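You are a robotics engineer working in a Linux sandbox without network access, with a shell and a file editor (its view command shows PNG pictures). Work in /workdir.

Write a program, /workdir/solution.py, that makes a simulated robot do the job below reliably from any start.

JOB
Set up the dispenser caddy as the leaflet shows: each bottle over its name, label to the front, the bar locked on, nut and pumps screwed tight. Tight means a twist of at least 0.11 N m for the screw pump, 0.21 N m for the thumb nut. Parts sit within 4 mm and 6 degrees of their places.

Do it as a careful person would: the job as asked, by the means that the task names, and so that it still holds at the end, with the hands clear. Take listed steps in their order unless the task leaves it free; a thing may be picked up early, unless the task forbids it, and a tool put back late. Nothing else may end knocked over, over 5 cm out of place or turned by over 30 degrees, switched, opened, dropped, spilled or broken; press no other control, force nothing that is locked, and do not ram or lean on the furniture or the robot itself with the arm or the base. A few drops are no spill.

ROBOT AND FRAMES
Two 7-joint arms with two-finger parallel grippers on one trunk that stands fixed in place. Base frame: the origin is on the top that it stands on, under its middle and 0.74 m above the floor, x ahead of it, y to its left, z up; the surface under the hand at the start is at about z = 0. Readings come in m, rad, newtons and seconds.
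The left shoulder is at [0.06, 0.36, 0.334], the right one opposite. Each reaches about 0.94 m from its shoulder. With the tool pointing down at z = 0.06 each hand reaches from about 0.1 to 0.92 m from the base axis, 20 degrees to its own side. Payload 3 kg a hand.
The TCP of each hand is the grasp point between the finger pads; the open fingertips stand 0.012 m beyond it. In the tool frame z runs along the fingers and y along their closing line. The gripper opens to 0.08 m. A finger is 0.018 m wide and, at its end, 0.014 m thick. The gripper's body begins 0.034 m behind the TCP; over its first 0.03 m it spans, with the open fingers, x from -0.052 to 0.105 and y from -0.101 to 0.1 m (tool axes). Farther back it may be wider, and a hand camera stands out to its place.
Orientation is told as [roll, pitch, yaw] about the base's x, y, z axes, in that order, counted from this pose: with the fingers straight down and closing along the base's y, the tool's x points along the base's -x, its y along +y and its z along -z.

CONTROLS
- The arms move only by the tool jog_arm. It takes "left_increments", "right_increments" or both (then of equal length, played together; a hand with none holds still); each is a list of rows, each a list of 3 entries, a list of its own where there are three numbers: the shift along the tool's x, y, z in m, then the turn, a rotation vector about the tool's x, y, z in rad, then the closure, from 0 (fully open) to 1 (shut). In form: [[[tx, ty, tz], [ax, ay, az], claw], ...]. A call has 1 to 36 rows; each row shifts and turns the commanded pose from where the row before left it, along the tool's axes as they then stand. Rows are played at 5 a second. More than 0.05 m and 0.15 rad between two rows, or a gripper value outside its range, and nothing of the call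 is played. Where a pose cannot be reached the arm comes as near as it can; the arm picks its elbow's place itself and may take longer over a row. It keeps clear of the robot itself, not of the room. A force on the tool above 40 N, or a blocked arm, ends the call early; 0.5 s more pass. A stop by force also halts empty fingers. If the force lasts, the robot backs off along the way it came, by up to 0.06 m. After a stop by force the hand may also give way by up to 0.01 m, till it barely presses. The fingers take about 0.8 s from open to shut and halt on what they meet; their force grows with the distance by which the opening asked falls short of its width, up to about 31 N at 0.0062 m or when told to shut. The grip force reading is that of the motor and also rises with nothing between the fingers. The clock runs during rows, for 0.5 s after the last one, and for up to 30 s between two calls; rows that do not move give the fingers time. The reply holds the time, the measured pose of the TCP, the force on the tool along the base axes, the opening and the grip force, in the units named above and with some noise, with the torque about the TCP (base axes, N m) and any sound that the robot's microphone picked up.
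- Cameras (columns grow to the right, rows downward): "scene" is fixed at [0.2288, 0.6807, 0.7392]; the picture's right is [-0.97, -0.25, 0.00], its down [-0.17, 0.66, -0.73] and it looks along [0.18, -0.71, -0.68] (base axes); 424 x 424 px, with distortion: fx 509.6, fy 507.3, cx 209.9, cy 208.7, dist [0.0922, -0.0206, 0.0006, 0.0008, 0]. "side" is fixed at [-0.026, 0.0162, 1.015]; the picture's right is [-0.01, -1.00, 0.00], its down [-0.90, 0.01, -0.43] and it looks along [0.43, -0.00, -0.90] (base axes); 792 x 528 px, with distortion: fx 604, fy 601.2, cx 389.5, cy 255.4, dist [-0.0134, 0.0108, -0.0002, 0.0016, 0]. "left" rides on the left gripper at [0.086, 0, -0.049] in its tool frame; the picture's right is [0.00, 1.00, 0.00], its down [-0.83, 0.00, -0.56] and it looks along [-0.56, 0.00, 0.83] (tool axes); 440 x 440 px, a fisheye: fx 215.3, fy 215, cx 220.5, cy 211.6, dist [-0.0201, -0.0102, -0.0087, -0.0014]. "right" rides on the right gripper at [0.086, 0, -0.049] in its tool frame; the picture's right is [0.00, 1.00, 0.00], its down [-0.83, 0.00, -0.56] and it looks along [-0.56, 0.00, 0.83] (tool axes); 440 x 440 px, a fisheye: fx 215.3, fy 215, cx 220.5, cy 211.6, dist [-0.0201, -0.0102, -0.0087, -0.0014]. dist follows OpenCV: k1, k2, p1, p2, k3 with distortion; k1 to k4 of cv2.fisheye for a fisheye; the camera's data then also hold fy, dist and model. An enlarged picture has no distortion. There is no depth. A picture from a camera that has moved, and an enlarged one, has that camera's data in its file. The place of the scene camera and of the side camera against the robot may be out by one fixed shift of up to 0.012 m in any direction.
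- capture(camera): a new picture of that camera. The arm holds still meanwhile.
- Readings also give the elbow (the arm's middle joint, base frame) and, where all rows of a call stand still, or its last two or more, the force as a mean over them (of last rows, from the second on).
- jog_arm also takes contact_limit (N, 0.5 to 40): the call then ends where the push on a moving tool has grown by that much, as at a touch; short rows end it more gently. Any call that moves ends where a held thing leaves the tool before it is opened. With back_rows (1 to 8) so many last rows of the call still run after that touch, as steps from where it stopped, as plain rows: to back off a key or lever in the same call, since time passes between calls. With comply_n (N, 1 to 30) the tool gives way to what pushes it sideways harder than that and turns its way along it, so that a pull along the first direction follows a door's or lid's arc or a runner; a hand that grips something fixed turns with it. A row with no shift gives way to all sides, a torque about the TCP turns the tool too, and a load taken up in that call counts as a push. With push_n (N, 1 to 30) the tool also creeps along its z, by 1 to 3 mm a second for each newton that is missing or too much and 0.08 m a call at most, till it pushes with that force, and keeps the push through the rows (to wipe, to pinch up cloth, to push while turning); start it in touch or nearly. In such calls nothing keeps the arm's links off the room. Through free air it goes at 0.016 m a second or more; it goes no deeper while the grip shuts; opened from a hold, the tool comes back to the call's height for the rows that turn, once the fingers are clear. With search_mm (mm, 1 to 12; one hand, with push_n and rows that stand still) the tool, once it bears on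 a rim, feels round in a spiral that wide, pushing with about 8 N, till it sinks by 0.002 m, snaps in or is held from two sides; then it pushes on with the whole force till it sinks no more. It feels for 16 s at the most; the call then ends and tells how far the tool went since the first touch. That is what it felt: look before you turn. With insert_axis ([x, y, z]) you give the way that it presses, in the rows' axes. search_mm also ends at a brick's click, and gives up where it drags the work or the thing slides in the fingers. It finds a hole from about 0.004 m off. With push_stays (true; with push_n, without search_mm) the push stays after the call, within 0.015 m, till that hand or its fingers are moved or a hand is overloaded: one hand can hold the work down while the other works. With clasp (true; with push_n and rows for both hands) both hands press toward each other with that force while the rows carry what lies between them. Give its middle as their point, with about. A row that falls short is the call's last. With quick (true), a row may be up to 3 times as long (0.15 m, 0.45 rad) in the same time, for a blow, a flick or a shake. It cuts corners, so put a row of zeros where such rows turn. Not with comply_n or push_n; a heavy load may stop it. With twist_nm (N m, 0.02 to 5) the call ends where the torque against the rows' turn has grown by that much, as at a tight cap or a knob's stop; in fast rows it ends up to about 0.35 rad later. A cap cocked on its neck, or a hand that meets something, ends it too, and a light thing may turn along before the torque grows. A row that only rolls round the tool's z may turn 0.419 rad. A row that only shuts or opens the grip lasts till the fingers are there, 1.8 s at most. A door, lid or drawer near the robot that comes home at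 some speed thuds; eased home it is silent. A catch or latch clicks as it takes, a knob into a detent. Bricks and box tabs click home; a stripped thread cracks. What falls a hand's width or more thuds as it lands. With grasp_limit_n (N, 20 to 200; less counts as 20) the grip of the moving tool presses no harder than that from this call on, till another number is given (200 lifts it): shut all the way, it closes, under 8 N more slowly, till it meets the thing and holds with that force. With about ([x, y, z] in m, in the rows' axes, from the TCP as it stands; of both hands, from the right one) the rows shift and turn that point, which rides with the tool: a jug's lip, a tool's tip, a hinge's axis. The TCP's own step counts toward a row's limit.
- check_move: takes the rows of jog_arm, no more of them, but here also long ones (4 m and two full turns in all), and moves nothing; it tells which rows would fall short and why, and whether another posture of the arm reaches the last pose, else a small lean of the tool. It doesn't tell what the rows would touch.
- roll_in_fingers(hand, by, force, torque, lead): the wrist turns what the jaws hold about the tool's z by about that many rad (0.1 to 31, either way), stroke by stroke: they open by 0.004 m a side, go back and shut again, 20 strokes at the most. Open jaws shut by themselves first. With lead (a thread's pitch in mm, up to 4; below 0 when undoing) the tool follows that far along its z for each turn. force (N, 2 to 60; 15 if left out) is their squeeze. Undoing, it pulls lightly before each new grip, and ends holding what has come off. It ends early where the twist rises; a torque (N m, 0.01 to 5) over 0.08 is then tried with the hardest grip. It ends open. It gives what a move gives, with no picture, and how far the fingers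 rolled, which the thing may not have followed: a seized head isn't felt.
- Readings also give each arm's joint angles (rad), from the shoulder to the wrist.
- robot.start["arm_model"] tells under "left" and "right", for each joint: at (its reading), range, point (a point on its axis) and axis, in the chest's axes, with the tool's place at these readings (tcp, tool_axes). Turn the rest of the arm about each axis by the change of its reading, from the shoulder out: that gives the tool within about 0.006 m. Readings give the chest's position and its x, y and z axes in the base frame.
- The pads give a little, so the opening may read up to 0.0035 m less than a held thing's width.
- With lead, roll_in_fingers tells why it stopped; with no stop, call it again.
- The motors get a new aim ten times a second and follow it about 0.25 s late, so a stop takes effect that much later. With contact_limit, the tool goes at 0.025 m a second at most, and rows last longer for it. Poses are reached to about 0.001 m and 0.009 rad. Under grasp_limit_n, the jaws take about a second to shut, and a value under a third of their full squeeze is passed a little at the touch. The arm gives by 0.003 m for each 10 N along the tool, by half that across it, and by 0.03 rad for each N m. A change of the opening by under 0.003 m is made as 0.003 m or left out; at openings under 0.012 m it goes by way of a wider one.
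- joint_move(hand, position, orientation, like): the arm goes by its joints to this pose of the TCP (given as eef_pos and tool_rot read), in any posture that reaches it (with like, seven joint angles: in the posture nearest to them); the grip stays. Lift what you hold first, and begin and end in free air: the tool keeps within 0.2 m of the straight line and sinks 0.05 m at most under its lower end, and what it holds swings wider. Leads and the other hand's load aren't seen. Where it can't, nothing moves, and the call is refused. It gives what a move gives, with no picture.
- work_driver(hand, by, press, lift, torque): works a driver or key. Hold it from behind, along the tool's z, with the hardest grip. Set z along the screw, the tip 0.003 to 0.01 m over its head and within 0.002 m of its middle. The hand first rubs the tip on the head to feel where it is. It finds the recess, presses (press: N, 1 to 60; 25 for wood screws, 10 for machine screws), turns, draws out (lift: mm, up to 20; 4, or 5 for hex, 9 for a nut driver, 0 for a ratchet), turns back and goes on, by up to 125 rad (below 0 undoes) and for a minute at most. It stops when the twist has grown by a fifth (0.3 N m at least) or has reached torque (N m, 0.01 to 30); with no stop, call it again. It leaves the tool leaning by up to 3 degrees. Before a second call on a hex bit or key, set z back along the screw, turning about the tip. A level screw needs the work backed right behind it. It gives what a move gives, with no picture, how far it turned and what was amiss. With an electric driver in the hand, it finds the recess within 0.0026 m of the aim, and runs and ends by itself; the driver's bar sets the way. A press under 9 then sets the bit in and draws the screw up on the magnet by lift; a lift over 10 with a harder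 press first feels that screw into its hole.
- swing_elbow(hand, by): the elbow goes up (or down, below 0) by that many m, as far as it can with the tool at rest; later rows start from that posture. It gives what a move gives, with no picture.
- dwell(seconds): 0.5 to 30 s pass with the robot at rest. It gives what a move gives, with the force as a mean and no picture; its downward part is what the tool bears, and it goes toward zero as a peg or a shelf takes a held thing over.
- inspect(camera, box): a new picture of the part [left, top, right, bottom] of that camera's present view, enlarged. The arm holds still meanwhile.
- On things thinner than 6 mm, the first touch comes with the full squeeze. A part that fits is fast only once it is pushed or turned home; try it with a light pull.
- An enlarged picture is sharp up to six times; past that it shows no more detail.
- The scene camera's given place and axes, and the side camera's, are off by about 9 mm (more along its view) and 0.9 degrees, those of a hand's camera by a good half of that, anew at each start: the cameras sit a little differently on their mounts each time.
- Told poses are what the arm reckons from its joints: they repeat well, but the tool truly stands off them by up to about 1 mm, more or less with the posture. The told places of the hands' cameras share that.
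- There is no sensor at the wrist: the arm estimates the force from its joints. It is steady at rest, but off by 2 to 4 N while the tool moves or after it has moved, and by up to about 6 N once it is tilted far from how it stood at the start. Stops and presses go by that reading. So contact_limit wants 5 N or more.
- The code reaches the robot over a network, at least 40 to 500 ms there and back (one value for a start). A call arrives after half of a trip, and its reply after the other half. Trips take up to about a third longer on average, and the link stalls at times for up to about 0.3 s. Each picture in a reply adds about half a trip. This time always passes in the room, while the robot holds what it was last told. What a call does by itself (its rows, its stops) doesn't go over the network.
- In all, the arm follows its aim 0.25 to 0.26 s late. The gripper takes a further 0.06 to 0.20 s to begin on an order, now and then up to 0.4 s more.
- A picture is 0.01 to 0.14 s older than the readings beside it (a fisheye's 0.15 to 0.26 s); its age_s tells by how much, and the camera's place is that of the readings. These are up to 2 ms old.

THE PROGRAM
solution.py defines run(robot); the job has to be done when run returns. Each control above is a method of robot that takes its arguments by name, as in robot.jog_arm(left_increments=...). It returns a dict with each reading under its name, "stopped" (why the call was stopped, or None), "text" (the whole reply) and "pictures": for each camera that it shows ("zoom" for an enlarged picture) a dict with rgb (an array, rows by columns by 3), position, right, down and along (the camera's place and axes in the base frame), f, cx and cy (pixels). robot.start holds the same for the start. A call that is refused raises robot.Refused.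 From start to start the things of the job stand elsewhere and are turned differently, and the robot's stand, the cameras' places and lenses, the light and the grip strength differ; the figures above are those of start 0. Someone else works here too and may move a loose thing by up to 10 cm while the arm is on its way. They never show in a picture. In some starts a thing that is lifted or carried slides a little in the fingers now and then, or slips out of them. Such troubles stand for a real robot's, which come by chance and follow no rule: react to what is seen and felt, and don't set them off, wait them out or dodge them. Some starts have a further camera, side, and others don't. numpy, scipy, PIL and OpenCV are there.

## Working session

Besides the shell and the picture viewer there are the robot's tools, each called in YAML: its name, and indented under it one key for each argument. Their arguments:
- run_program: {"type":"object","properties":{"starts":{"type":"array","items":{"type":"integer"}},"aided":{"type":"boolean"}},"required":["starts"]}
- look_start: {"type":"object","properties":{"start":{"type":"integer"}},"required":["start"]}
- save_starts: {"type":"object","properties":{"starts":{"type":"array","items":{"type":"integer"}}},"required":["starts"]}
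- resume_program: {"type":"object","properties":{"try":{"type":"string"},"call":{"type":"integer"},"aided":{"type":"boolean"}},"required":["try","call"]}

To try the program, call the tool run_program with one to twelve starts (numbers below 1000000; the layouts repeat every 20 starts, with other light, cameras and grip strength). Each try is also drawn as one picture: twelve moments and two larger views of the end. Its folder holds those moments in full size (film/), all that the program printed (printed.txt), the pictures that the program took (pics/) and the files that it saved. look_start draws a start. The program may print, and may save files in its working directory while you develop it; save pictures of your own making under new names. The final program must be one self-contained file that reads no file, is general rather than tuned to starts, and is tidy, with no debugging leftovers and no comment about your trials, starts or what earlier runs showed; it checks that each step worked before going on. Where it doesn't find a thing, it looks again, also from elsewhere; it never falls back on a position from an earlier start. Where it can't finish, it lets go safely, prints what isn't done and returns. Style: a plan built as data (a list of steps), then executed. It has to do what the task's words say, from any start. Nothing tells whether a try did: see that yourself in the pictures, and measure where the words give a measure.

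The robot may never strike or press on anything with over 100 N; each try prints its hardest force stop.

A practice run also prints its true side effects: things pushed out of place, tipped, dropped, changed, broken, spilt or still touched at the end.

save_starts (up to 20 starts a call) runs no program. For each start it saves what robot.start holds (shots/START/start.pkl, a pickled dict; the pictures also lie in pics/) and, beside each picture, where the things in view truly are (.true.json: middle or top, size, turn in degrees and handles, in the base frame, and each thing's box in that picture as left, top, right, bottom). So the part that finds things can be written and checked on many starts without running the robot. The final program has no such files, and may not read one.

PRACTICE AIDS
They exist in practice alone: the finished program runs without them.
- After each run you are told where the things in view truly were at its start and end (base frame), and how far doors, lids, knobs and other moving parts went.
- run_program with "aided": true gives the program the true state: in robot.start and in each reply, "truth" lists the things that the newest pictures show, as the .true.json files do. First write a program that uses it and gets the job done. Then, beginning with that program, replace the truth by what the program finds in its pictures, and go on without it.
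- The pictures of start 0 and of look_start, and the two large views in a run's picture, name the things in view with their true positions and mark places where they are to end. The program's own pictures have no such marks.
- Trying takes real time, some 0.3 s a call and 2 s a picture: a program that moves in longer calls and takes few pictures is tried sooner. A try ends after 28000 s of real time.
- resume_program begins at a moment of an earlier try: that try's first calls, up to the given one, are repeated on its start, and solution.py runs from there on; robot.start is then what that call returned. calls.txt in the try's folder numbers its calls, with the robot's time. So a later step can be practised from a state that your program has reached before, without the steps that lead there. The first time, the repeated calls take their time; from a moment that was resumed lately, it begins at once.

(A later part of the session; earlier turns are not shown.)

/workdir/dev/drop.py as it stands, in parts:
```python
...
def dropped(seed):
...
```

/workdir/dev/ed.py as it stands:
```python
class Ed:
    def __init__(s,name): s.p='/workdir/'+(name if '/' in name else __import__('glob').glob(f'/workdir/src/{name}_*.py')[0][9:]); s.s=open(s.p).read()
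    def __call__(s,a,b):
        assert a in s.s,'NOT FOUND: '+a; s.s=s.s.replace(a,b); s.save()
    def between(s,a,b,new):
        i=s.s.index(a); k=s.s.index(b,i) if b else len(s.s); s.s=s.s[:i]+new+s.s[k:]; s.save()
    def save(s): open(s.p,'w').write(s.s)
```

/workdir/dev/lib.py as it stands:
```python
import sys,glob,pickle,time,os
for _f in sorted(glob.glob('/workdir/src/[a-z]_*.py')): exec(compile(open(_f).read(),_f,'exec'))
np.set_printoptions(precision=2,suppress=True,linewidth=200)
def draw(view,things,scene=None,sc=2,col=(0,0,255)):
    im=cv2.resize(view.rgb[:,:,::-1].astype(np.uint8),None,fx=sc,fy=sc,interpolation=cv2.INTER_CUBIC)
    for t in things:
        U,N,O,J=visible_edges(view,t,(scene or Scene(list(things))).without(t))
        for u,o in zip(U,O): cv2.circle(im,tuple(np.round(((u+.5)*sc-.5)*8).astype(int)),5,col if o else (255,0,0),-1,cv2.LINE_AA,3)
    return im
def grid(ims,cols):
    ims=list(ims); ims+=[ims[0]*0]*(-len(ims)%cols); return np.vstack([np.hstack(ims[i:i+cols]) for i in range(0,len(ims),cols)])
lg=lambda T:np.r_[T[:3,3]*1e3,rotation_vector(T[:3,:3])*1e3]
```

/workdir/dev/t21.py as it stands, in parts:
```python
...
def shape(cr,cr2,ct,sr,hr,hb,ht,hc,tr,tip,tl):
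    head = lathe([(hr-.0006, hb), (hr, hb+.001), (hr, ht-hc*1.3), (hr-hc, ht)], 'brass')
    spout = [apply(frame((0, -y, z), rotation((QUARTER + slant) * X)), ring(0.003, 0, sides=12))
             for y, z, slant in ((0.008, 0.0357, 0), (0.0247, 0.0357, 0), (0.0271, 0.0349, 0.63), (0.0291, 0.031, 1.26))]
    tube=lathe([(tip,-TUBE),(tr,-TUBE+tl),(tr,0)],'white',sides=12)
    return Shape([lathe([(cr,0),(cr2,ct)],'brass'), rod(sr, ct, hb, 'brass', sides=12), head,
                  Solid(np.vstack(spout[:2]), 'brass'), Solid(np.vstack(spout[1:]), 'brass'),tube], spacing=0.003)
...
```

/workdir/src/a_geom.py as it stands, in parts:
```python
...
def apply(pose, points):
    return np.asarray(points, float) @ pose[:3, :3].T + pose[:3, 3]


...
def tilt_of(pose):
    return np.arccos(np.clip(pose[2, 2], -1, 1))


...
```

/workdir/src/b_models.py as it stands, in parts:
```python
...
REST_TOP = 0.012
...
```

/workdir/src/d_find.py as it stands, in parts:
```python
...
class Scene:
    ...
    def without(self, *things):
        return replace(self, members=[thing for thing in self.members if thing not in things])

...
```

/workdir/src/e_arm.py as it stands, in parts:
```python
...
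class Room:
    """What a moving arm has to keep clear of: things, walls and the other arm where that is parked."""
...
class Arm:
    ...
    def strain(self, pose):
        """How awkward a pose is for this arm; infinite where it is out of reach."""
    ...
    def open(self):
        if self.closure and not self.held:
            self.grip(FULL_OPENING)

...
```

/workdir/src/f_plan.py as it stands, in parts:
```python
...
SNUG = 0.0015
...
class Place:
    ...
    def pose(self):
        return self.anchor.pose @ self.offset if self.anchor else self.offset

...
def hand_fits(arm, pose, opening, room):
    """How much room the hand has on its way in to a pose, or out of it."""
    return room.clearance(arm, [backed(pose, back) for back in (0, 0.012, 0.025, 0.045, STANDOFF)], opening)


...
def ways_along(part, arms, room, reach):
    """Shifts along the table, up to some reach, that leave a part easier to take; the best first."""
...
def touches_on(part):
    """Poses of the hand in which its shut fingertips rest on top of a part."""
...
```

run_program:
  starts: [61,64,67,68,70,71,73,77,78,79]

```text
start 61: the program ran to its end; ended at 2421 s after 1445 calls; force stops 0; side effects: none; picture: runs/047_start61/film.png
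truly, at the start (base frame, m): dispenser caddy middle [0.357, 0.076, 0.059], turned -84.0 degrees; shampoo bottle middle [0.23, 0.439, 0.056], turned 95.0 degrees; conditioner bottle middle [0.205, 0.284, 0.056], turned -25.0 degrees; body wash bottle middle [0.372, 0.269, 0.056], turned -107.0 degrees; locking bar middle [0.26, 0.023, 0.015], turned -96.0 degrees; screw pump middle [0.434, -0.148, 0.076], turned -122.0 degrees; screw pump middle [0.407, -0.208, 0.076], turned -114.0 degrees; screw pump middle [0.368, -0.369, 0.011], turned -81.0 degrees; thumb nut middle [0.192, -0.057, 0.011], turned -75.0 degrees; leaflet middle [0.612, 0.164, 0.133], turned -82.0 degrees; pump stand middle [0.415, -0.212, 0.047], turned -114.0 degrees
truly, at the end (base frame, m): dispenser caddy middle [0.358, 0.077, 0.059], turned -84.0 degrees; shampoo bottle middle [0.347, 0.173, 0.064], turned -86.0 degrees; conditioner bottle middle [0.355, 0.103, 0.064], turned -86.0 degrees; body wash bottle middle [0.363, 0.033, 0.064], turned -86.0 degrees; locking bar middle [0.359, 0.073, 0.101], turned -84.0 degrees; screw pump middle [0.338, 0.172, 0.09], turned -84.0 degrees; screw pump middle [0.346, 0.102, 0.09], turned -82.0 degrees; screw pump middle [0.354, 0.032, 0.09], turned -83.0 degrees; thumb nut middle [0.37, -0.034, 0.115], turned -80.0 degrees
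done: find the things on the table
done: stand the shampoo over its name, label to the front
done: stand the conditioner over its name, label to the front
done: stand the body wash over its name, label to the front
done: lay the bar over the necks and the stud
done: screw the nut tight
done: screw a pump tight on the shampoo
done: screw a pump tight on the conditioner
done: screw a pump tight on the body wash
done: check the finished caddy

start 64: the program ran to its end; ended at 2160 s after 1321 calls; force stops 0; side effects: none; picture: runs/047_start64/film.png
truly, at the start (base frame, m): dispenser caddy middle [0.327, 0.064, 0.059], turned -77.0 degrees; shampoo bottle middle [0.223, 0.414, 0.056], turned -128.0 degrees; conditioner bottle middle [0.262, 0.285, 0.056], turned -91.0 degrees; body wash bottle middle [0.342, 0.247, 0.056], turned -95.0 degrees; locking bar middle [0.18, 0.123, 0.015], turned -85.0 degrees; screw pump middle [0.353, -0.143, 0.076], turned -84.0 degrees; screw pump middle [0.369, -0.206, 0.076], turned -76.0 degrees; screw pump middle [0.41, -0.356, 0.011], turned -95.0 degrees; thumb nut middle [0.225, -0.077, 0.011], turned -9.0 degrees; leaflet middle [0.515, 0.129, 0.133], turned -88.0 degrees; pump stand middle [0.378, -0.204, 0.047], turned -76.0 degrees
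truly, at the end (base frame, m): dispenser caddy middle [0.327, 0.063, 0.059], turned -77.0 degrees; shampoo bottle middle [0.306, 0.156, 0.064], turned -79.0 degrees; conditioner bottle middle [0.321, 0.088, 0.064], turned -80.0 degrees; body wash bottle middle [0.337, 0.02, 0.064], turned -80.0 degrees; locking bar middle [0.327, 0.061, 0.101], turned -77.0 degrees; screw pump middle [0.297, 0.155, 0.09], turned -80.0 degrees; screw pump middle [0.312, 0.086, 0.09], turned -78.0 degrees; screw pump middle [0.328, 0.018, 0.09], turned -77.0 degrees; thumb nut middle [0.352, -0.047, 0.115], turned 115.0 degrees
done: find the things on the table
done: stand the shampoo over its name, label to the front
done: stand the conditioner over its name, label to the front
done: stand the body wash over its name, label to the front
done: lay the bar over the necks and the stud
done: screw the nut tight
done: screw a pump tight on the shampoo
done: screw a pump tight on the conditioner
done: screw a pump tight on the body wash
done: check the finished caddy

start 67: the program ran to its end; ended at 1008 s after 585 calls; force stops 0; side effects: none; picture: runs/047_start67/film.png
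truly, at the start (base frame, m): dispenser caddy middle [0.34, -0.055, 0.059], turned -82.0 degrees; shampoo bottle middle [0.271, 0.279, 0.056], turned -65.0 degrees; conditioner bottle middle [0.122, 0.123, 0.056], turned -106.0 degrees; body wash bottle middle [0.215, 0.12, 0.056], turned 3.0 degrees; locking bar middle [0.133, -0.106, 0.015], turned -118.0 degrees; screw pump middle [0.256, -0.292, 0.076], turned -98.0 degrees; screw pump middle [0.256, -0.357, 0.076], turned -90.0 degrees; screw pump middle [0.24, -0.51, 0.011], turned -125.0 degrees; thumb nut middle [0.241, -0.218, 0.011], turned -72.0 degrees; leaflet middle [0.529, -0.035, 0.133], turned -94.0 degrees; pump stand middle [0.265, -0.357, 0.047], turned -90.0 degrees
truly, at the end (base frame, m): dispenser caddy middle [0.357, -0.112, 0.059], turned -82.0 degrees; shampoo bottle middle [0.343, -0.018, 0.064], turned -82.0 degrees; conditioner bottle middle [0.354, -0.087, 0.064], turned -82.0 degrees; body wash bottle middle [0.362, -0.155, 0.064], turned -82.0 degrees; locking bar middle [0.301, -0.126, 0.003], turned -82.0 degrees; screw pump middle [0.256, -0.292, 0.076], turned -98.0 degrees; screw pump middle [0.256, -0.357, 0.076], turned -90.0 degrees; screw pump middle [0.24, -0.51, 0.011], turned -125.0 degrees; thumb nut middle [0.241, -0.218, 0.011], turned -72.0 degrees
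trouble: the views of the right camera do not agree
trouble: the views of the right camera do not agree
done: find the things on the table
done: stand the shampoo over its name, label to the front
done: stand the conditioner over its name, label to the front
done: stand the body wash over its name, label to the front
trouble: the bar has slipped
trouble: there is no way to take the bar and put it down
trouble: there is no way to take the bar and put it down
trouble: there is no way to take the bar and put it down
trouble: there is no way to take the bar and put it down
trouble: there is no way to take the bar and put it down
trouble: there is no way to take the bar and put it down
NOT DONE: lay the bar over the necks and the stud
NOT DONE: screw the nut tight
NOT DONE: screw a pump tight on the shampoo
NOT DONE: screw a pump tight on the conditioner
NOT DONE: screw a pump tight on the body wash
NOT DONE: check the finished caddy

start 68: the program ran to its end; ended at 2495 s after 1298 calls; force stops 0; side effects: none; picture: runs/047_start68/film.png
truly, at the start (base frame, m): dispenser caddy middle [0.37, -0.026, 0.059], turned 83.0 degrees; shampoo bottle middle [0.364, 0.305, 0.056], turned 79.0 degrees; conditioner bottle middle [0.308, 0.223, 0.056], turned -101.0 degrees; body wash bottle middle [0.389, 0.176, 0.056], turned 96.0 degrees; locking bar middle [0.211, -0.035, 0.015], turned -79.0 degrees; screw pump middle [0.506, -0.262, 0.076], turned -117.0 degrees; screw pump middle [0.484, -0.324, 0.076], turned -109.0 degrees; screw pump middle [0.354, -0.438, 0.011], turned 20.0 degrees; thumb nut middle [0.258, -0.262, 0.011], turned 44.0 degrees; leaflet middle [0.599, 0.126, 0.133], turned -98.0 degrees; pump stand middle [0.493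, -0.327, 0.047], turned -109.0 degrees; bar rest middle [0.212, -0.04, 0.006], turned -79.0 degrees
truly, at the end (base frame, m): dispenser caddy middle [0.37, -0.026, 0.059], turned 83.0 degrees; shampoo bottle middle [0.359, -0.122, 0.064], turned 81.0 degrees; conditioner bottle middle [0.367, -0.052, 0.064], turned 81.0 degrees; body wash bottle middle [0.376, 0.017, 0.064], turned 81.0 degrees; locking bar middle [0.371, -0.023, 0.101], turned 83.0 degrees; screw pump middle [0.368, -0.123, 0.09], turned 83.0 degrees; screw pump middle [0.376, -0.053, 0.09], turned 83.0 degrees; screw pump middle [0.385, 0.016, 0.09], turned 84.0 degrees; thumb nut middle [0.384, 0.085, 0.115], turned -17.0 degrees
done: find the things on the table
done: stand the shampoo over its name, label to the front
done: stand the conditioner over its name, label to the front
done: stand the body wash over its name, label to the front
done: lay the bar over the necks and the stud
done: screw the nut tight
done: screw a pump tight on the shampoo
done: screw a pump tight on the conditioner
done: screw a pump tight on the body wash
done: check the finished caddy

start 70: the program ran to its end; ended at 2925 s after 1507 calls; force stops 0; side effects: none; picture: runs/047_start70/film.png
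truly, at the start (base frame, m): dispenser caddy middle [0.362, 0.131, 0.059], turned 121.0 degrees; shampoo bottle middle [0.247, 0.591, 0.056], turned 124.0 degrees; conditioner bottle middle [0.246, 0.361, 0.056], turned -87.0 degrees; body wash bottle middle [0.408, 0.308, 0.056], turned -174.0 degrees; locking bar middle [0.166, 0.164, 0.015], turned -77.0 degrees; screw pump middle [0.317, -0.083, 0.076], turned -77.0 degrees; screw pump middle [0.34, -0.144, 0.076], turned -69.0 degrees; screw pump middle [0.388, -0.264, 0.011], turned 66.0 degrees; thumb nut middle [0.213, -0.015, 0.011], turned -70.0 degrees; leaflet middle [0.587, 0.228, 0.133], turned -87.0 degrees
truly, at the end (base frame, m): dispenser caddy middle [0.359, 0.128, 0.059], turned 122.0 degrees; shampoo bottle middle [0.411, 0.047, 0.064], turned 120.0 degrees; conditioner bottle middle [0.373, 0.106, 0.064], turned 120.0 degrees; body wash bottle middle [0.336, 0.166, 0.064], turned 120.0 degrees; locking bar middle [0.357, 0.13, 0.101], turned 123.0 degrees; screw pump middle [0.418, 0.052, 0.09], turned 122.0 degrees; screw pump middle [0.381, 0.111, 0.09], turned 122.0 degrees; screw pump middle [0.343, 0.17, 0.09], turned 121.0 degrees; thumb nut middle [0.299, 0.223, 0.115], turned 111.0 degrees
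done: find the things on the table
done: stand the shampoo over its name, label to the front
done: stand the conditioner over its name, label to the front
trouble: the body wash bottle has slipped
done: stand the body wash over its name, label to the front
trouble: the bar has slipped
trouble: the bar has slipped
done: lay the bar over the necks and the stud
done: screw the nut tight
done: screw a pump tight on the shampoo
done: screw a pump tight on the conditioner
done: screw a pump tight on the body wash
done: check the finished caddy

start 71: the program ran to its end; ended at 2294 s after 1322 calls; force stops 0; side effects: none; picture: runs/047_start71/film.png
truly, at the start (base frame, m): dispenser caddy middle [0.341, 0.027, 0.059], turned -114.0 degrees; shampoo bottle middle [0.313, 0.393, 0.056], turned -54.0 degrees; conditioner bottle middle [0.123, 0.192, 0.056], turned -107.0 degrees; body wash bottle middle [0.296, 0.247, 0.056], turned -119.0 degrees; locking bar middle [0.212, 0.047, 0.015], turned -94.0 degrees; screw pump middle [0.323, -0.165, 0.076], turned -84.0 degrees; screw pump middle [0.339, -0.228, 0.076], turned -76.0 degrees; screw pump middle [0.38, -0.366, 0.011], turned 53.0 degrees; thumb nut middle [0.169, -0.226, 0.011], turned -57.0 degrees; leaflet middle [0.583, 0.031, 0.133], turned -84.0 degrees; pump stand middle [0.348, -0.226, 0.047], turned -76.0 degrees
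truly, at the end (base frame, m): dispenser caddy middle [0.34, 0.028, 0.059], turned -115.0 degrees; shampoo bottle middle [0.381, 0.115, 0.064], turned -117.0 degrees; conditioner bottle middle [0.351, 0.052, 0.064], turned -117.0 degrees; body wash bottle middle [0.322, -0.012, 0.064], turned -117.0 degrees; locking bar middle [0.339, 0.025, 0.101], turned -115.0 degrees; screw pump middle [0.372, 0.119, 0.09], turned -115.0 degrees; screw pump middle [0.343, 0.055, 0.09], turned -114.0 degrees; screw pump middle [0.313, -0.008, 0.09], turned -115.0 degrees; thumb nut middle [0.293, -0.074, 0.115], turned -68.0 degrees
done: find the things on the table
done: stand the shampoo over its name, label to the front
done: stand the conditioner over its name, label to the front
done: stand the body wash over its name, label to the front
done: lay the bar over the necks and the stud
done: screw the nut tight
done: screw a pump tight on the shampoo
done: screw a pump tight on the conditioner
done: screw a pump tight on the body wash
done: check the finished caddy

start 73: the program ran to its end; ended at 2180 s after 1442 calls; force stops 0; side effects: none; picture: runs/047_start73/film.png
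truly, at the start (base frame, m): dispenser caddy middle [0.4, 0.004, 0.059], turned -120.0 degrees; shampoo bottle middle [0.317, 0.402, 0.056], turned -1.0 degrees; conditioner bottle middle [0.214, 0.265, 0.056], turned -105.0 degrees; body wash bottle middle [0.288, 0.292, 0.056], turned -12.0 degrees; locking bar middle [0.227, 0.097, 0.015], turned -101.0 degrees; screw pump middle [0.494, -0.188, 0.076], turned -99.0 degrees; screw pump middle [0.492, -0.254, 0.076], turned -91.0 degrees; screw pump middle [0.491, -0.319, 0.076], turned -83.0 degrees; thumb nut middle [0.304, -0.215, 0.011], turned -64.0 degrees; pump stand middle [0.501, -0.254, 0.047], turned -91.0 degrees; leaflet middle [0.619, 0.115, 0.133], turned -88.0 degrees; bar rest middle [0.225, 0.091, 0.006], turned -101.0 degrees
truly, at the end (base frame, m): dispenser caddy middle [0.399, 0.003, 0.059], turned -119.0 degrees; shampoo bottle middle [0.446, 0.087, 0.064], turned -121.0 degrees; conditioner bottle middle [0.412, 0.026, 0.064], turned -121.0 degrees; body wash bottle middle [0.378, -0.035, 0.064], turned -121.0 degrees; locking bar middle [0.397, 0.0, 0.101], turned -119.0 degrees; screw pump middle [0.404, 0.03, 0.09], turned -119.0 degrees; screw pump middle [0.438, 0.092, 0.09], turned -120.0 degrees; screw pump middle [0.37, -0.031, 0.09], turned -119.0 degrees; thumb nut middle [0.345, -0.095, 0.115], turned -96.0 degrees
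done: find the things on the table
done: stand the shampoo over its name, label to the front
done: stand the conditioner over its name, label to the front
done: stand the body wash over its name, label to the front
done: lay the bar over the necks and the stud
done: screw the nut tight
done: screw a pump tight on the shampoo
done: screw a pump tight on the conditioner
done: screw a pump tight on the body wash
done: check the finished caddy

start 77: the program ran to its end; ended at 2509 s after 1530 calls; force stops 0; side effects: none; picture: runs/047_start77/film.png
truly, at the start (base frame, m): dispenser caddy middle [0.393, 0.112, 0.059], turned -109.0 degrees; shampoo bottle middle [0.226, 0.433, 0.056], turned 112.0 degrees; conditioner bottle middle [0.219, 0.324, 0.056], turned -34.0 degrees; body wash bottle middle [0.38, 0.308, 0.056], turned -57.0 degrees; locking bar middle [0.216, 0.104, 0.015], turned -87.0 degrees; screw pump middle [0.395, -0.114, 0.075], turned 164.0 degrees; screw pump middle [0.367, -0.218, 0.076], turned -99.0 degrees; screw pump middle [0.351, -0.34, 0.011], turned 14.0 degrees; thumb nut middle [0.267, -0.09, 0.011], turned 177.0 degrees; leaflet middle [0.634, 0.07, 0.133], turned -84.0 degrees; pump stand middle [0.376, -0.219, 0.047], turned -99.0 degrees
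truly, at the end (base frame, m): dispenser caddy middle [0.393, 0.114, 0.059], turned -110.0 degrees; shampoo bottle middle [0.426, 0.204, 0.064], turned -112.0 degrees; conditioner bottle middle [0.402, 0.138, 0.064], turned -112.0 degrees; body wash bottle middle [0.379, 0.072, 0.064], turned -112.0 degrees; locking bar middle [0.393, 0.111, 0.101], turned -110.0 degrees; screw pump middle [0.417, 0.207, 0.09], turned -110.0 degrees; screw pump middle [0.393, 0.141, 0.09], turned -107.0 degrees; screw pump middle [0.37, 0.075, 0.09], turned -110.0 degrees; thumb nut middle [0.356, 0.008, 0.115], turned -156.0 degrees
done: find the things on the table
trouble: the shampoo bottle has slipped
done: stand the conditioner over its name, label to the front
done: stand the body wash over its name, label to the front
done: stand the shampoo over its name, label to the front
done: lay the bar over the necks and the stud
done: screw the nut tight
done: screw a pump tight on the shampoo
done: screw a pump tight on the conditioner
trouble: the pump has slipped
trouble: the pump or the caddy is not where it was
done: screw a pump tight on the body wash
done: check the finished caddy

start 78: the program ran to its end; ended at 2023 s after 1258 calls; force stops 0; side effects: none; picture: runs/047_start78/film.png
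truly, at the start (base frame, m): dispenser caddy middle [0.419, 0.016, 0.059], turned -105.0 degrees; shampoo bottle middle [0.432, 0.36, 0.056], turned -91.0 degrees; conditioner bottle middle [0.255, 0.238, 0.056], turned -69.0 degrees; body wash bottle middle [0.442, 0.254, 0.056], turned 15.0 degrees; locking bar middle [0.234, 0.008, 0.015], turned -82.0 degrees; screw pump middle [0.412, -0.209, 0.076], turned -75.0 degrees; screw pump middle [0.438, -0.269, 0.076], turned -67.0 degrees; screw pump middle [0.464, -0.329, 0.076], turned -59.0 degrees; thumb nut middle [0.298, -0.212, 0.011], turned -126.0 degrees; leaflet middle [0.622, 0.185, 0.133], turned -86.0 degrees; pump stand middle [0.446, -0.266, 0.047], turned -67.0 degrees
truly, at the end (base frame, m): dispenser caddy middle [0.418, 0.015, 0.059], turned -105.0 degrees; shampoo bottle middle [0.443, 0.107, 0.064], turned -107.0 degrees; conditioner bottle middle [0.425, 0.04, 0.064], turned -107.0 degrees; body wash bottle middle [0.407, -0.028, 0.064], turned -107.0 degrees; locking bar middle [0.418, 0.011, 0.101], turned -105.0 degrees; screw pump middle [0.435, 0.11, 0.09], turned -105.0 degrees; screw pump middle [0.416, 0.042, 0.09], turned -104.0 degrees; screw pump middle [0.398, -0.025, 0.09], turned -106.0 degrees; thumb nut middle [0.389, -0.093, 0.115], turned -26.0 degrees
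done: find the things on the table
done: stand the shampoo over its name, label to the front
done: stand the conditioner over its name, label to the front
done: stand the body wash over its name, label to the front
done: lay the bar over the necks and the stud
done: screw the nut tight
done: screw a pump tight on the shampoo
done: screw a pump tight on the conditioner
done: screw a pump tight on the body wash
done: check the finished caddy

start 79: the program ran to its end; ended at 2277 s after 1349 calls; force stops 1, the hardest at 59 N; side effects: none; picture: runs/047_start79/film.png
truly, at the start (base frame, m): dispenser caddy middle [0.35, -0.019, 0.059], turned -111.0 degrees; shampoo bottle middle [0.265, 0.422, 0.056], turned 102.0 degrees; conditioner bottle middle [0.158, 0.201, 0.056], turned -71.0 degrees; body wash bottle middle [0.393, 0.194, 0.056], turned -122.0 degrees; locking bar middle [0.165, -0.014, 0.015], turned -61.0 degrees; screw pump middle [0.327, -0.256, 0.076], turned -83.0 degrees; screw pump middle [0.344, -0.319, 0.076], turned -75.0 degrees; screw pump middle [0.371, -0.416, 0.011], turned 63.0 degrees; thumb nut middle [0.211, -0.263, 0.011], turned -102.0 degrees; leaflet middle [0.572, 0.0, 0.133], turned -90.0 degrees; pump stand middle [0.353, -0.316, 0.047], turned -75.0 degrees
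truly, at the end (base frame, m): dispenser caddy middle [0.35, -0.018, 0.059], turned -111.0 degrees; shampoo bottle middle [0.384, 0.071, 0.064], turned -113.0 degrees; conditioner bottle middle [0.36, 0.006, 0.064], turned -113.0 degrees; body wash bottle middle [0.335, -0.06, 0.064], turned -113.0 degrees; locking bar middle [0.349, -0.021, 0.101], turned -110.0 degrees; screw pump middle [0.376, 0.074, 0.09], turned -111.0 degrees; screw pump middle [0.351, 0.009, 0.09], turned -111.0 degrees; screw pump middle [0.326, -0.056, 0.09], turned -113.0 degrees; thumb nut middle [0.31, -0.123, 0.115], turned -85.0 degrees
done: find the things on the table
done: stand the shampoo over its name, label to the front
done: stand the conditioner over its name, label to the front
done: stand the body wash over its name, label to the front
done: lay the bar over the necks and the stud
done: screw the nut tight
done: screw a pump tight on the shampoo
trouble: the right arm was stopped: stopped (right hand): the force on the tool passed its limit at 59 N (the readings are from after the stop); the commanded pose is now the measured one
done: screw a pump tight on the body wash
done: screw a pump tight on the conditioner
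done: check the finished caddy
```

```bash
cd /workdir
ls runs/047_start67 runs/047_start67/film; ls runs/047_start67/pics | wc -l; grep -n "" runs/047_start67/calls.txt | sed -n '1,6p' | cut -c1-250
```

```text
runs/047_start67:
calls.txt
film
film.png
pics
printed.txt
solution.py

runs/047_start67/film:
00_0s.png
01_24s.png
02_78s.png
03_121s.png
04_177s.png
05_223s.png
06_311s.png
07_411s.png
08_511s.png
09_671s.png
10_826s.png
11_1008s.png
304
1:1 1.8 s jog_arm
2:2 3.0 s jog_arm
3:3 4.6 s joint_move
4:4 6.1 s joint_move
5:5 8.3 s joint_move
6:6 9.5 s dwell
```

View /workdir/runs/047_start67/film.png

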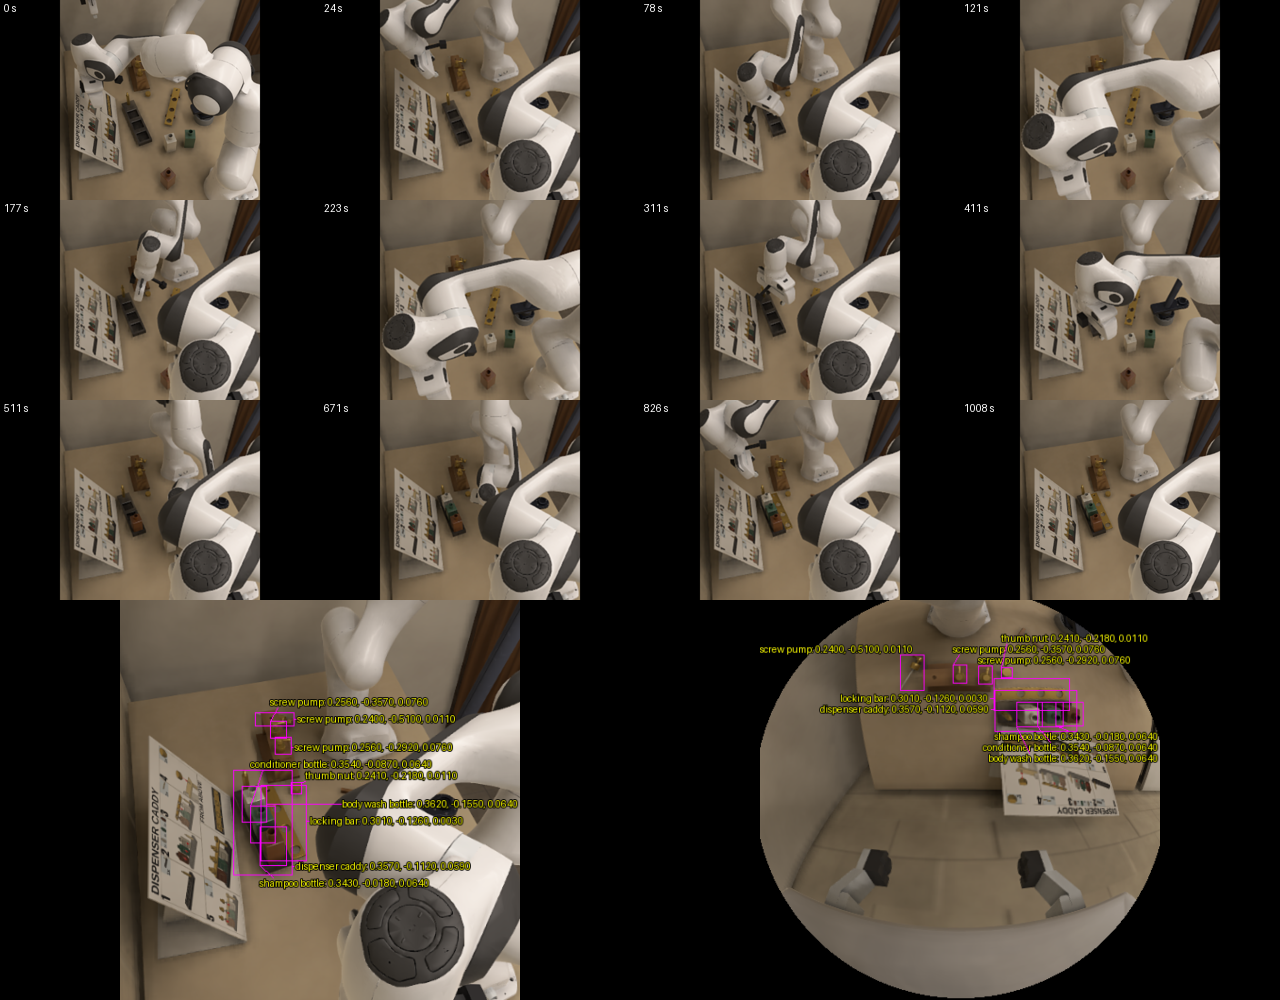

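```bash
cd /workdir/dev && cat sim.py; cat drop.py
```

```text
"""kinematic stand-in: sim.py [-m] starts"""
import sys; sys.path.insert(0,"/workdir/dev")
exec(open("/workdir/dev/lib.py").read()); from t8 import layout
RIGHT={0:-.602,2:-.602,4:-.558,7:-.718,8:-.682,10:-.502,14:-.594,15:-.606,16:-.61,17:-.566,19:-.642,13:-.606}
class Fake:
    class Refused(Exception): pass
    def __init__(s,n):
        s.start=pickle.load(open(f'/workdir/shots/{n}/start.pkl','rb')); s.calls=0
    def set(s,side,pose,q=None):
        a=s.job.rig.arms[side]; q=a.posture(pose) if q is None else q; s.calls+=1
        r={'stopped':None,'text':'',f'{side}_eef_pos':pose[:3,3],f'{side}_tool_rot':Rotation.from_matrix(pose[:3,:3]@DOWN).as_euler('xyz')}
        if q is None: 0 and print('   !no IK',side,pose[:3,3])
        else:
            r[f'{side}_joint angles']=q; P=a.linkage.forward(q)[1]; r[f'{side}_elbow']=P[3]
            s.miny=min(getattr(s,'miny',1),P[2:5,1].min()-s.job.scene.right)
        return r
    def jog_arm(s,left_increments=None,right_increments=None,**k):
        side='left' if left_increments else 'right'; a=s.job.rig.arms[side]; pose=a.pose
        for t,w,c in left_increments or right_increments: pose=pose@frame(t,rotation(w))
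        r=s.set(side,pose); w=(1-c)*.08
        if c==1: w=a.held_width if a.held else s.target
        r[f'{side}_gripper_width']=w; r['stopped']='torque' if 'twist_nm' in k and s.job.nut.goals[0].turned>37.9 else None; return r
    def joint_move(s,hand,position,orientation,like): return s.set(hand,frame(position,Rotation.from_euler('xyz',orientation).as_matrix()@DOWN),np.array(like))
    def check_move(s,**k): return dict(text='every row is in reach')
    def dwell(s,**k): return dict(stopped=None)
    def roll_in_fingers(s,hand,**k):
        p=s.job.rig.arms[hand].pose; p[2,3]=.1185; return dict(s.set(hand,p),text='rose to the torque')
class V:
    def __init__(s,a): s.eye=apply(a.pose,CAMERA); s.detail=None
swivelled=lambda t,*a:t.pose
Arm.look=lambda a,p=None:V(a)
read_label=lambda *a:True
calibrate=lambda *a:0
Scene.find_sides=lambda *a:None
class J(Job):
    def take_stock(j,views,items,slack,anew=None):
        for it in items:
            if it.pose is None: it.pose=j.truth[it]
        if j.rest.pose is None: j.rest.pose=j.rest0
    def refit(j,*a,**k): pass
    def approach(j,arm,part,grasp):
        j.rig.robot.target=part.width(grasp); return Job.approach(j,arm,part,grasp)
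    def check_all(j): j.views_of(j.caddy,2,j.arms); j.leave()
    def watch(j,part,view):
        part.pose[2,3]=max(part.pose[2,3],.108 if part.name=='pump' else .104); o=inverse(j.caddy.pose)@part.pose
        if part.name=='pump' and part.goals[0].turned>12.7: o=o@spin(.5*Z)
        return o
    def plan_stroke(j,*a):
        r=Job.plan_stroke(j,*a); j.log[-1]+=r[0].side[0]; return r
    def plan_pick(j,part,f=1):
        if f>1: j.log.append('FINE')
        t=time.time(); r=Job.plan_pick(j,part,f)
        if not r: return
        gp=hand_fits(r[0],part.pose@r[1],part.opening(r[1]),Room(j.scene)); j.log+=[f'[{gp*1e3:.1f}]']*int(gp<.003); j.log.append(f"{part.name[:4]}:{r[0].side[0]}{np.degrees(HALF-tilt_of(part.pose@r[1])):.0f}"+(f'({time.time()-t:.0f}s)' if time.time()-t>15 else '')+('/slide' if len(r[2])>1 else '')+('/LEN' if abs(r[1][2,1])>.7 else '/TUBE' if r[1][2,3]<-.015 else '/NECK' if part.sides==4 and part.grip(r[1]).round else '')); return r
    def draw_out(j,part):
        p=part.pose; j.rig.robot.target=0; t=time.time(); Job.draw_out(j,part); j.log.append(f'DRAW{np.linalg.norm(p[:3,3]-part.pose[:3,3])*100:.0f}({time.time()-t:.0f}s)')
    def set_down(j,arm,place):
        r=Job.set_down(j,arm,place); j.placed=(arm.held,place.pose); j.log[-1]+='>'+(place.anchor.name[:4] if place.anchor else 'TABLE')+f"{np.degrees(HALF-tilt_of(arm.pose)):.0f}"; return r
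    def deliver(j,*a):
        Job.deliver(j,*a); it,P=j.placed; it.pose=P
        if it is j.nut and -.5<P[2,2]<-.1: it.pose=frame(P[:3,3]*(1,1,0)+.0148*Z,rotation(turn_onto(P[:3,2],P[:3,2]*(1,1,0)))@P[:3,:3])
def setup(n,seed=0,move=False):
    rng=np.random.default_rng(n+100*seed); rb=Fake(n); j=J(rb); rb.job=j; j.log=[]; T=layout(n); j.truth={}; j.scene.right=RIGHT.get(n,-.58); j.scene.left=.65
    names={'dispenser caddy':[j.caddy],'pump stand':[j.stand],'leaflet':[j.leaflet],'locking bar':[j.bar],'thumb nut':[j.nut],'screw pump':list(j.pumps),**{k+' bottle':[b] for k,b in j.bottles.items()}}; lie=[]
    for t in T:
        if names.get(t['name']):
            it=names[t['name']].pop()
            if t['tilt']>20: lie.append((it,t)); continue
            P=standing(0*Z,np.radians(t['yaw'])); it.pose=shifted(P,np.array(t['centre'])-apply(P,it.shape.middle))
            if abs(it.pose[2,3])<.0011: it.pose[2,3]=0
    if j.nut.pose is None: j.nut.pose=frame((.26,-.2,0))
    for it in names['screw pump']: lie.append((it,dict(centre=[.3,-.35,0])))
    j.rest.pose=j.rest0=j.bar.pose@frame((.005,0,-REST_TOP))
    for it,t in lie:
        room=Room(j.scene)
        for k in range(300):
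            if t['centre'][2]>.018 and t['centre'][2]<.03:
                rest=lying(it.shape,PUMP_ROLL*float(os.environ.get('SG',-1))); z=np.array([.33,-.944,0]); P=standing(0*Z,heading(z)-heading(rest[:3,2]))@rest; it.pose=shifted(P,(np.array(t['centre'])+rng.normal(size=3)*k*.0001-apply(P,(it.shape.low+it.shape.high)/2))*(1,1,0)+.008*Z)
                if room.gap(it)>-.001: break
                continue
            rest=it.rests[rng.integers(2)]; P=standing(0*Z,np.radians(t.get('yaw',0))-heading(rest[:3,0]) if k<20 and not move else rng.uniform(0,TURN))@rest; it.pose=shifted(P,(np.array(t['centre'])+rng.normal(size=3)*k*.0004-apply(P,(it.shape.low+it.shape.high)/2))*(1,1,0))
            if room.gap(it)>.0005: break
    if move and seed%2==0: j.nut.pose=j.nut.pose@j.nut.rests[1]
    if move:
        for it in rng.choice([*j.bottles.values(),j.nut,j.caddy,j.stand][:5],2,replace=False):
            room,p0=Room(j.scene.without(it)),it.pose
            for k in range(100):
                it.pose=nudged(p0,np.r_[rng.uniform(.03,.1)*compass(rng.uniform(0,TURN)),0,0,rng.normal()*.3],it.middle)
                if room.gap(it)>.015: break
            else: it.pose=p0
    for it in j.items: j.truth[it]=it.pose; it.pose=None
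    j.rest.pose=None; return j,rb
def trial(n,seed=0,move=False):
    j,rb=setup(n,seed,move); t0=time.time(); msg='OK'
    try:
        for step in PLAN:
            for names in step.names: getattr(j,step.action.__name__)(*names)
    except Trouble as e: msg=f'TROUBLE {step.task.format(*names)[:25]}: {e}'
    print(n,msg,f'{time.time()-t0:.0f}s calls {rb.calls} wall {rb.miny:.2f}',' '.join(j.log),flush=True); return j
if __name__=='__main__':
    A=sys.argv[1:]; seed=int(A.pop(0)[2:]) if A[0].startswith('-m') else 0
    for n in map(int,A): j=trial(n,seed,seed>0)
"""drop.py KIND first count : a part is dropped somewhere on its way; can the planner go on?"""
import sys; __name__='x'; exec(open('sim.py').read())
ATTEMPTS=0 if sys.argv[1] in("bar","nut") else -2
kind,first,count=sys.argv[1],int(sys.argv[2]),int(sys.argv[3])
def dropped(seed):
    rng=np.random.default_rng(seed); n=seed%20; j,rb=setup(n); j.take_stock([],j.items,0); j.scene.back=max(t.corners[:,0].max() for t in (j.caddy,j.leaflet))
    for a in j.arms: j.rig.readings.update(rb.set(a.side,PARKING[a.side]))
    B=list(j.bottles.values()); rng.shuffle(B); done=B[:rng.integers(3)] if kind=='bottle' else B+[j.bar]*(kind!='bar')+[j.nut]*(kind=='pump')
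    for p in done: j.fit_in(p,p.goals[0].offset)
    part={'bottle':B[2],'bar':j.bar,'nut':j.nut,'pump':j.pumps[0]}[kind]; room=Room(j.scene.without(part)); p0=part.middle
    for k in range(2000):
        c=p0+(j.caddy.middle-p0)*rng.choice([0,rng.random(),1])+rng.normal(size=3)*.045
        rest=part.rests[1]@spin(rng.integers(4)*QUARTER*Z) if kind=='bottle' else part.rests[0] if kind=='bar' else part.rests[rng.integers(min(3,len(part.rests)))]
        P=spin(rng.uniform(0,TURN)*Z)@rest; part.pose=shifted(P,(c-apply(P,part.shape.middle))*(1,1,0))
        inside=min(t.shape.distance(apply(inverse(t.pose),apply(part.pose,part.shape.skin))).min() for t in room.scene.things)
        if room.gap(part)>.0005 and inside>0: break
    j.truth[part]=part.pose; return j,part,room,done
if sys.argv[0]=='drop.py':
  for seed in range(first,first+count):
    j,part,room,done=dropped(seed); t0=time.time(); msg='OK'; d=f'{part.middle} z{part.pose[:3,2]} gap {room.gap(part)*1e3:.0f}'
    step=replace(PLAN[{'bottle':1,'bar':2,'nut':3,'pump':4}[kind]]); said=[]
    if kind=='bottle': step.names=sorted([(n,) for n,b in j.bottles.items() if b not in done],key=lambda n:j.bottles[n[0]] is part)
    if kind=='nut': step.action=lambda j:j.bring(lambda:part)
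    if kind=='pump': step.action=lambda j,n:j.fit_in(j.bring(lambda:j.pump_for(n)),j.necks[n].offset)
    _p=print; print=lambda *a:said.append(str(a[-1])[:40]) if a[0]!='done:' else 0
    left=carry_out(j,step); print=_p
    if said: msg=('FAIL ' if left else 'ok ')+f'{set(said)} {d}'
    print(seed,msg,f'{time.time()-t0:.0f}s',' '.join(j.log),flush=True)
```

```bash
cd /workdir/dev && cat > e1.py <<'E'
from ed import Ed
b,c,d,e,f,g=map(Ed,'bcdefg')
g('''        """Slide a part that lies where it cannot be taken into the open; the bar not far, as its rest goes along."""
        moved, reach = ([part, self.rest], 0.04) if part is self.bar else ([part], 0.28)
''','''        """Slide a part that lies where it cannot be taken into the open; not far if the bar's rest goes along."""
        moved, reach = ([part, self.rest], 0.04) if self.on_rest(part) else ([part], 0.28)
''')
g("""            if item is self.bar and abs(item.pose[2, 3] - REST_TOP) < 0.004:
""","""            if self.on_rest(item):
""")
g("""    def find(self, item, views, former):""","""    def on_rest(self, item):
        return item is self.bar and abs(item.pose[2, 3] - REST_TOP) < 0.004 and tilt_of(item.pose) < 0.05

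    def find(self, item, views, former):""")
E
PYTHONPATH=. python3 e1.py; export OMP_NUM_THREADS=1; (timeout 560 python3 drop.py bar 0 30 > /tmp/d1.txt 2>&1 & timeout 560 python3 drop.py bar 30 30 > /tmp/d2.txt 2>&1; wait); cat /tmp/d1.txt /tmp/d2.txt | cut -c1-220
```

```text
0 OK 2s bar:r0>cadd0
1 OK 9s FINE DRAW16(2s) bar:l0>TABLE0 bar:l0>cadd0
2 OK 2s bar:r0>cadd0
3 OK 2s bar:r0>cadd0
4 FAIL {'there is no way to take the bar and put '} [0.13 0.21 0.  ] z[0. 0. 1.] gap 6 6s FINE FINE
5 OK 8s FINE DRAW8(3s) bar:r0>cadd0
6 OK 2s bar:r0>cadd0
7 OK 3s bar:l0>cadd0
8 OK 2s bar:l0>cadd0
9 OK 4s bar:r0>TABLE0 bar:r0>cadd0
10 FAIL {'there is no way to take the bar and put '} [0.08 0.14 0.  ] z[0. 0. 1.] gap 6 7s FINE FINE
11 OK 2s bar:r0>cadd0
12 OK 7s FINE DRAW4(2s) bar:r0>cadd0
13 OK 9s FINE DRAW16(3s) bar:l0>cadd0
14 OK 7s FINE DRAW4(2s) bar:r0>cadd0
15 OK 7s FINE DRAW8(2s) bar:r0>cadd0
16 OK 9s FINE DRAW8(2s) bar:r0>TABLE0 bar:r0>cadd0
17 FAIL {'there is no way to take the bar and put '} [0.45 0.06 0.  ] z[0. 0. 1.] gap 11 8s FINE FINE
18 OK 2s bar:r0>cadd0
19 FAIL {'there is no way to take the bar and put '} [0.08 0.03 0.  ] z[0. 0. 1.] gap 4 13s FINE DRAW12(1s) FINE FINE
20 OK 2s bar:l0>cadd0
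21 OK 2s bar:r0>cadd0
22 OK 7s FINE DRAW24(2s) bar:l0>cadd0
23 OK 6s FINE [2.9] bar:l5>TABLE5 bar:l0>cadd0
24 FAIL {'there is no way to take the bar and put '} [ 0.26 -0.01  0.  ] z[0. 0. 1.] gap 10 11s FINE FINE
25 OK 8s FINE DRAW8(3s) bar:l0>cadd0
26 OK 4s bar:r0>TABLE0 bar:r0>cadd0
27 OK 2s bar:l0>cadd0
28 OK 7s FINE DRAW12(2s) bar:r0>cadd0
29 OK 2s bar:l0>cadd0
30 OK 6s FINE DRAW12(2s) bar:l0>cadd0
31 OK 8s FINE DRAW20(2s) bar:l0>cadd0
32 OK 7s FINE DRAW24(2s) bar:l0>cadd0
33 OK 2s bar:r0>cadd0
34 OK 4s FINE [2.9] bar:l5>cadd5
35 FAIL {'there is no way to take the bar and put '} [0.29 0.05 0.  ] z[0. 0. 1.] gap 18 14s FINE DRAW16(3s) FINE FINE
36 OK 2s bar:l0>cadd0
37 OK 7s FINE DRAW24(2s) bar:l0>cadd0
38 OK 8s FINE DRAW20(4s) bar:l0>cadd0
39 OK 2s bar:l0>cadd0
40 OK 2s bar:r0>cadd0
41 FAIL {'there is no way to take the bar and put '} [0.45 0.06 0.  ] z[0. 0. 1.] gap 16 10s FINE FINE
42 OK 2s bar:l0>cadd0
43 OK 2s bar:r0>cadd0
44 FAIL {'there is no way to take the bar and put '} [0.16 0.26 0.  ] z[0. 0. 1.] gap 2 7s FINE FINE
45 OK 2s bar:l0>cadd0
46 OK 8s FINE DRAW4(3s) bar:l0>cadd0
47 OK 5s bar:l0>TABLE0 bar:l0>cadd0
48 OK 2s bar:r0>cadd0
49 OK 2s bar:l0>cadd0
50 OK 4s bar:r0>TABLE0 bar:r0>cadd0
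51 OK 2s [2.5] bar:r0>cadd0
52 OK 9s FINE DRAW8(3s) bar:r0>cadd0
53 OK 2s bar:l0>cadd0
54 FAIL {'there is no way to take the bar and put '} [0.29 0.   0.  ] z[0. 0. 1.] gap 4 9s FINE FINE
55 OK 2s bar:r0>cadd0
56 OK 1s bar:r0>cadd0
57 OK 7s FINE DRAW4(2s) bar:l0>cadd0
58 OK 2s bar:l0>cadd0
59 FAIL {'there is no way to take the bar and put '} [ 0.28 -0.03  0.  ] z[0. 0. 1.] gap 5 42s FINE FINE
```

```bash
cd /workdir/dev && cat > d11.py <<'E'
"""d11.py KIND seeds : top views of dropped parts, with counts of touches and ways"""
import sys; A=sys.argv[1:]; sys.argv=['x',A[0],'0','0']; exec(open('drop.py').read())
def top(j,part,label):
    im=np.full((400,520,3),255,np.uint8); px=lambda p:np.c_[260-p[:,1]*420,340-p[:,0]*520*420/520].astype(np.int32)
    for t in sorted(j.scene.things,key=lambda t:t is part):
        for s in t.shape.solids:
            c=apply(t.pose,s.corners); h=c[:,2].max(); cv2.fillConvexPoly(im,cv2.convexHull(px(c)),(0,0,255) if t is part else (int(220-min(h,.15)*1200),)*3)
    cv2.line(im,*px(np.array([[0,j.scene.right],[.8,j.scene.right]])).tolist(),(255,0,0))
    cv2.putText(im,label,(4,16),0,.5,(0,0,0)); return im
ims=[]
for seed in map(int,A[1:]):
    j,part,room,done=dropped(seed); room=Room(j.scene.without(part))
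    T=[(a,h) for h in touches_on(part) for a in j.arms if a.strain(h)<np.inf]; F=[(a,h) for a,h in T if hand_fits(a,h,0,room)>SNUG]
    W=ways_along(part,j.arms,room,.28)
    ims.append(top(j,part,f'{seed} touches {len(T)} fit {len(F)} ways {len(W)}'))
cv2.imwrite('v/a.png',grid(ims,3))
E
OMP_NUM_THREADS=1 python3 d11.py bar 4 10 17 19 24 35 41 44 54 59
```

```text
(no output)
```

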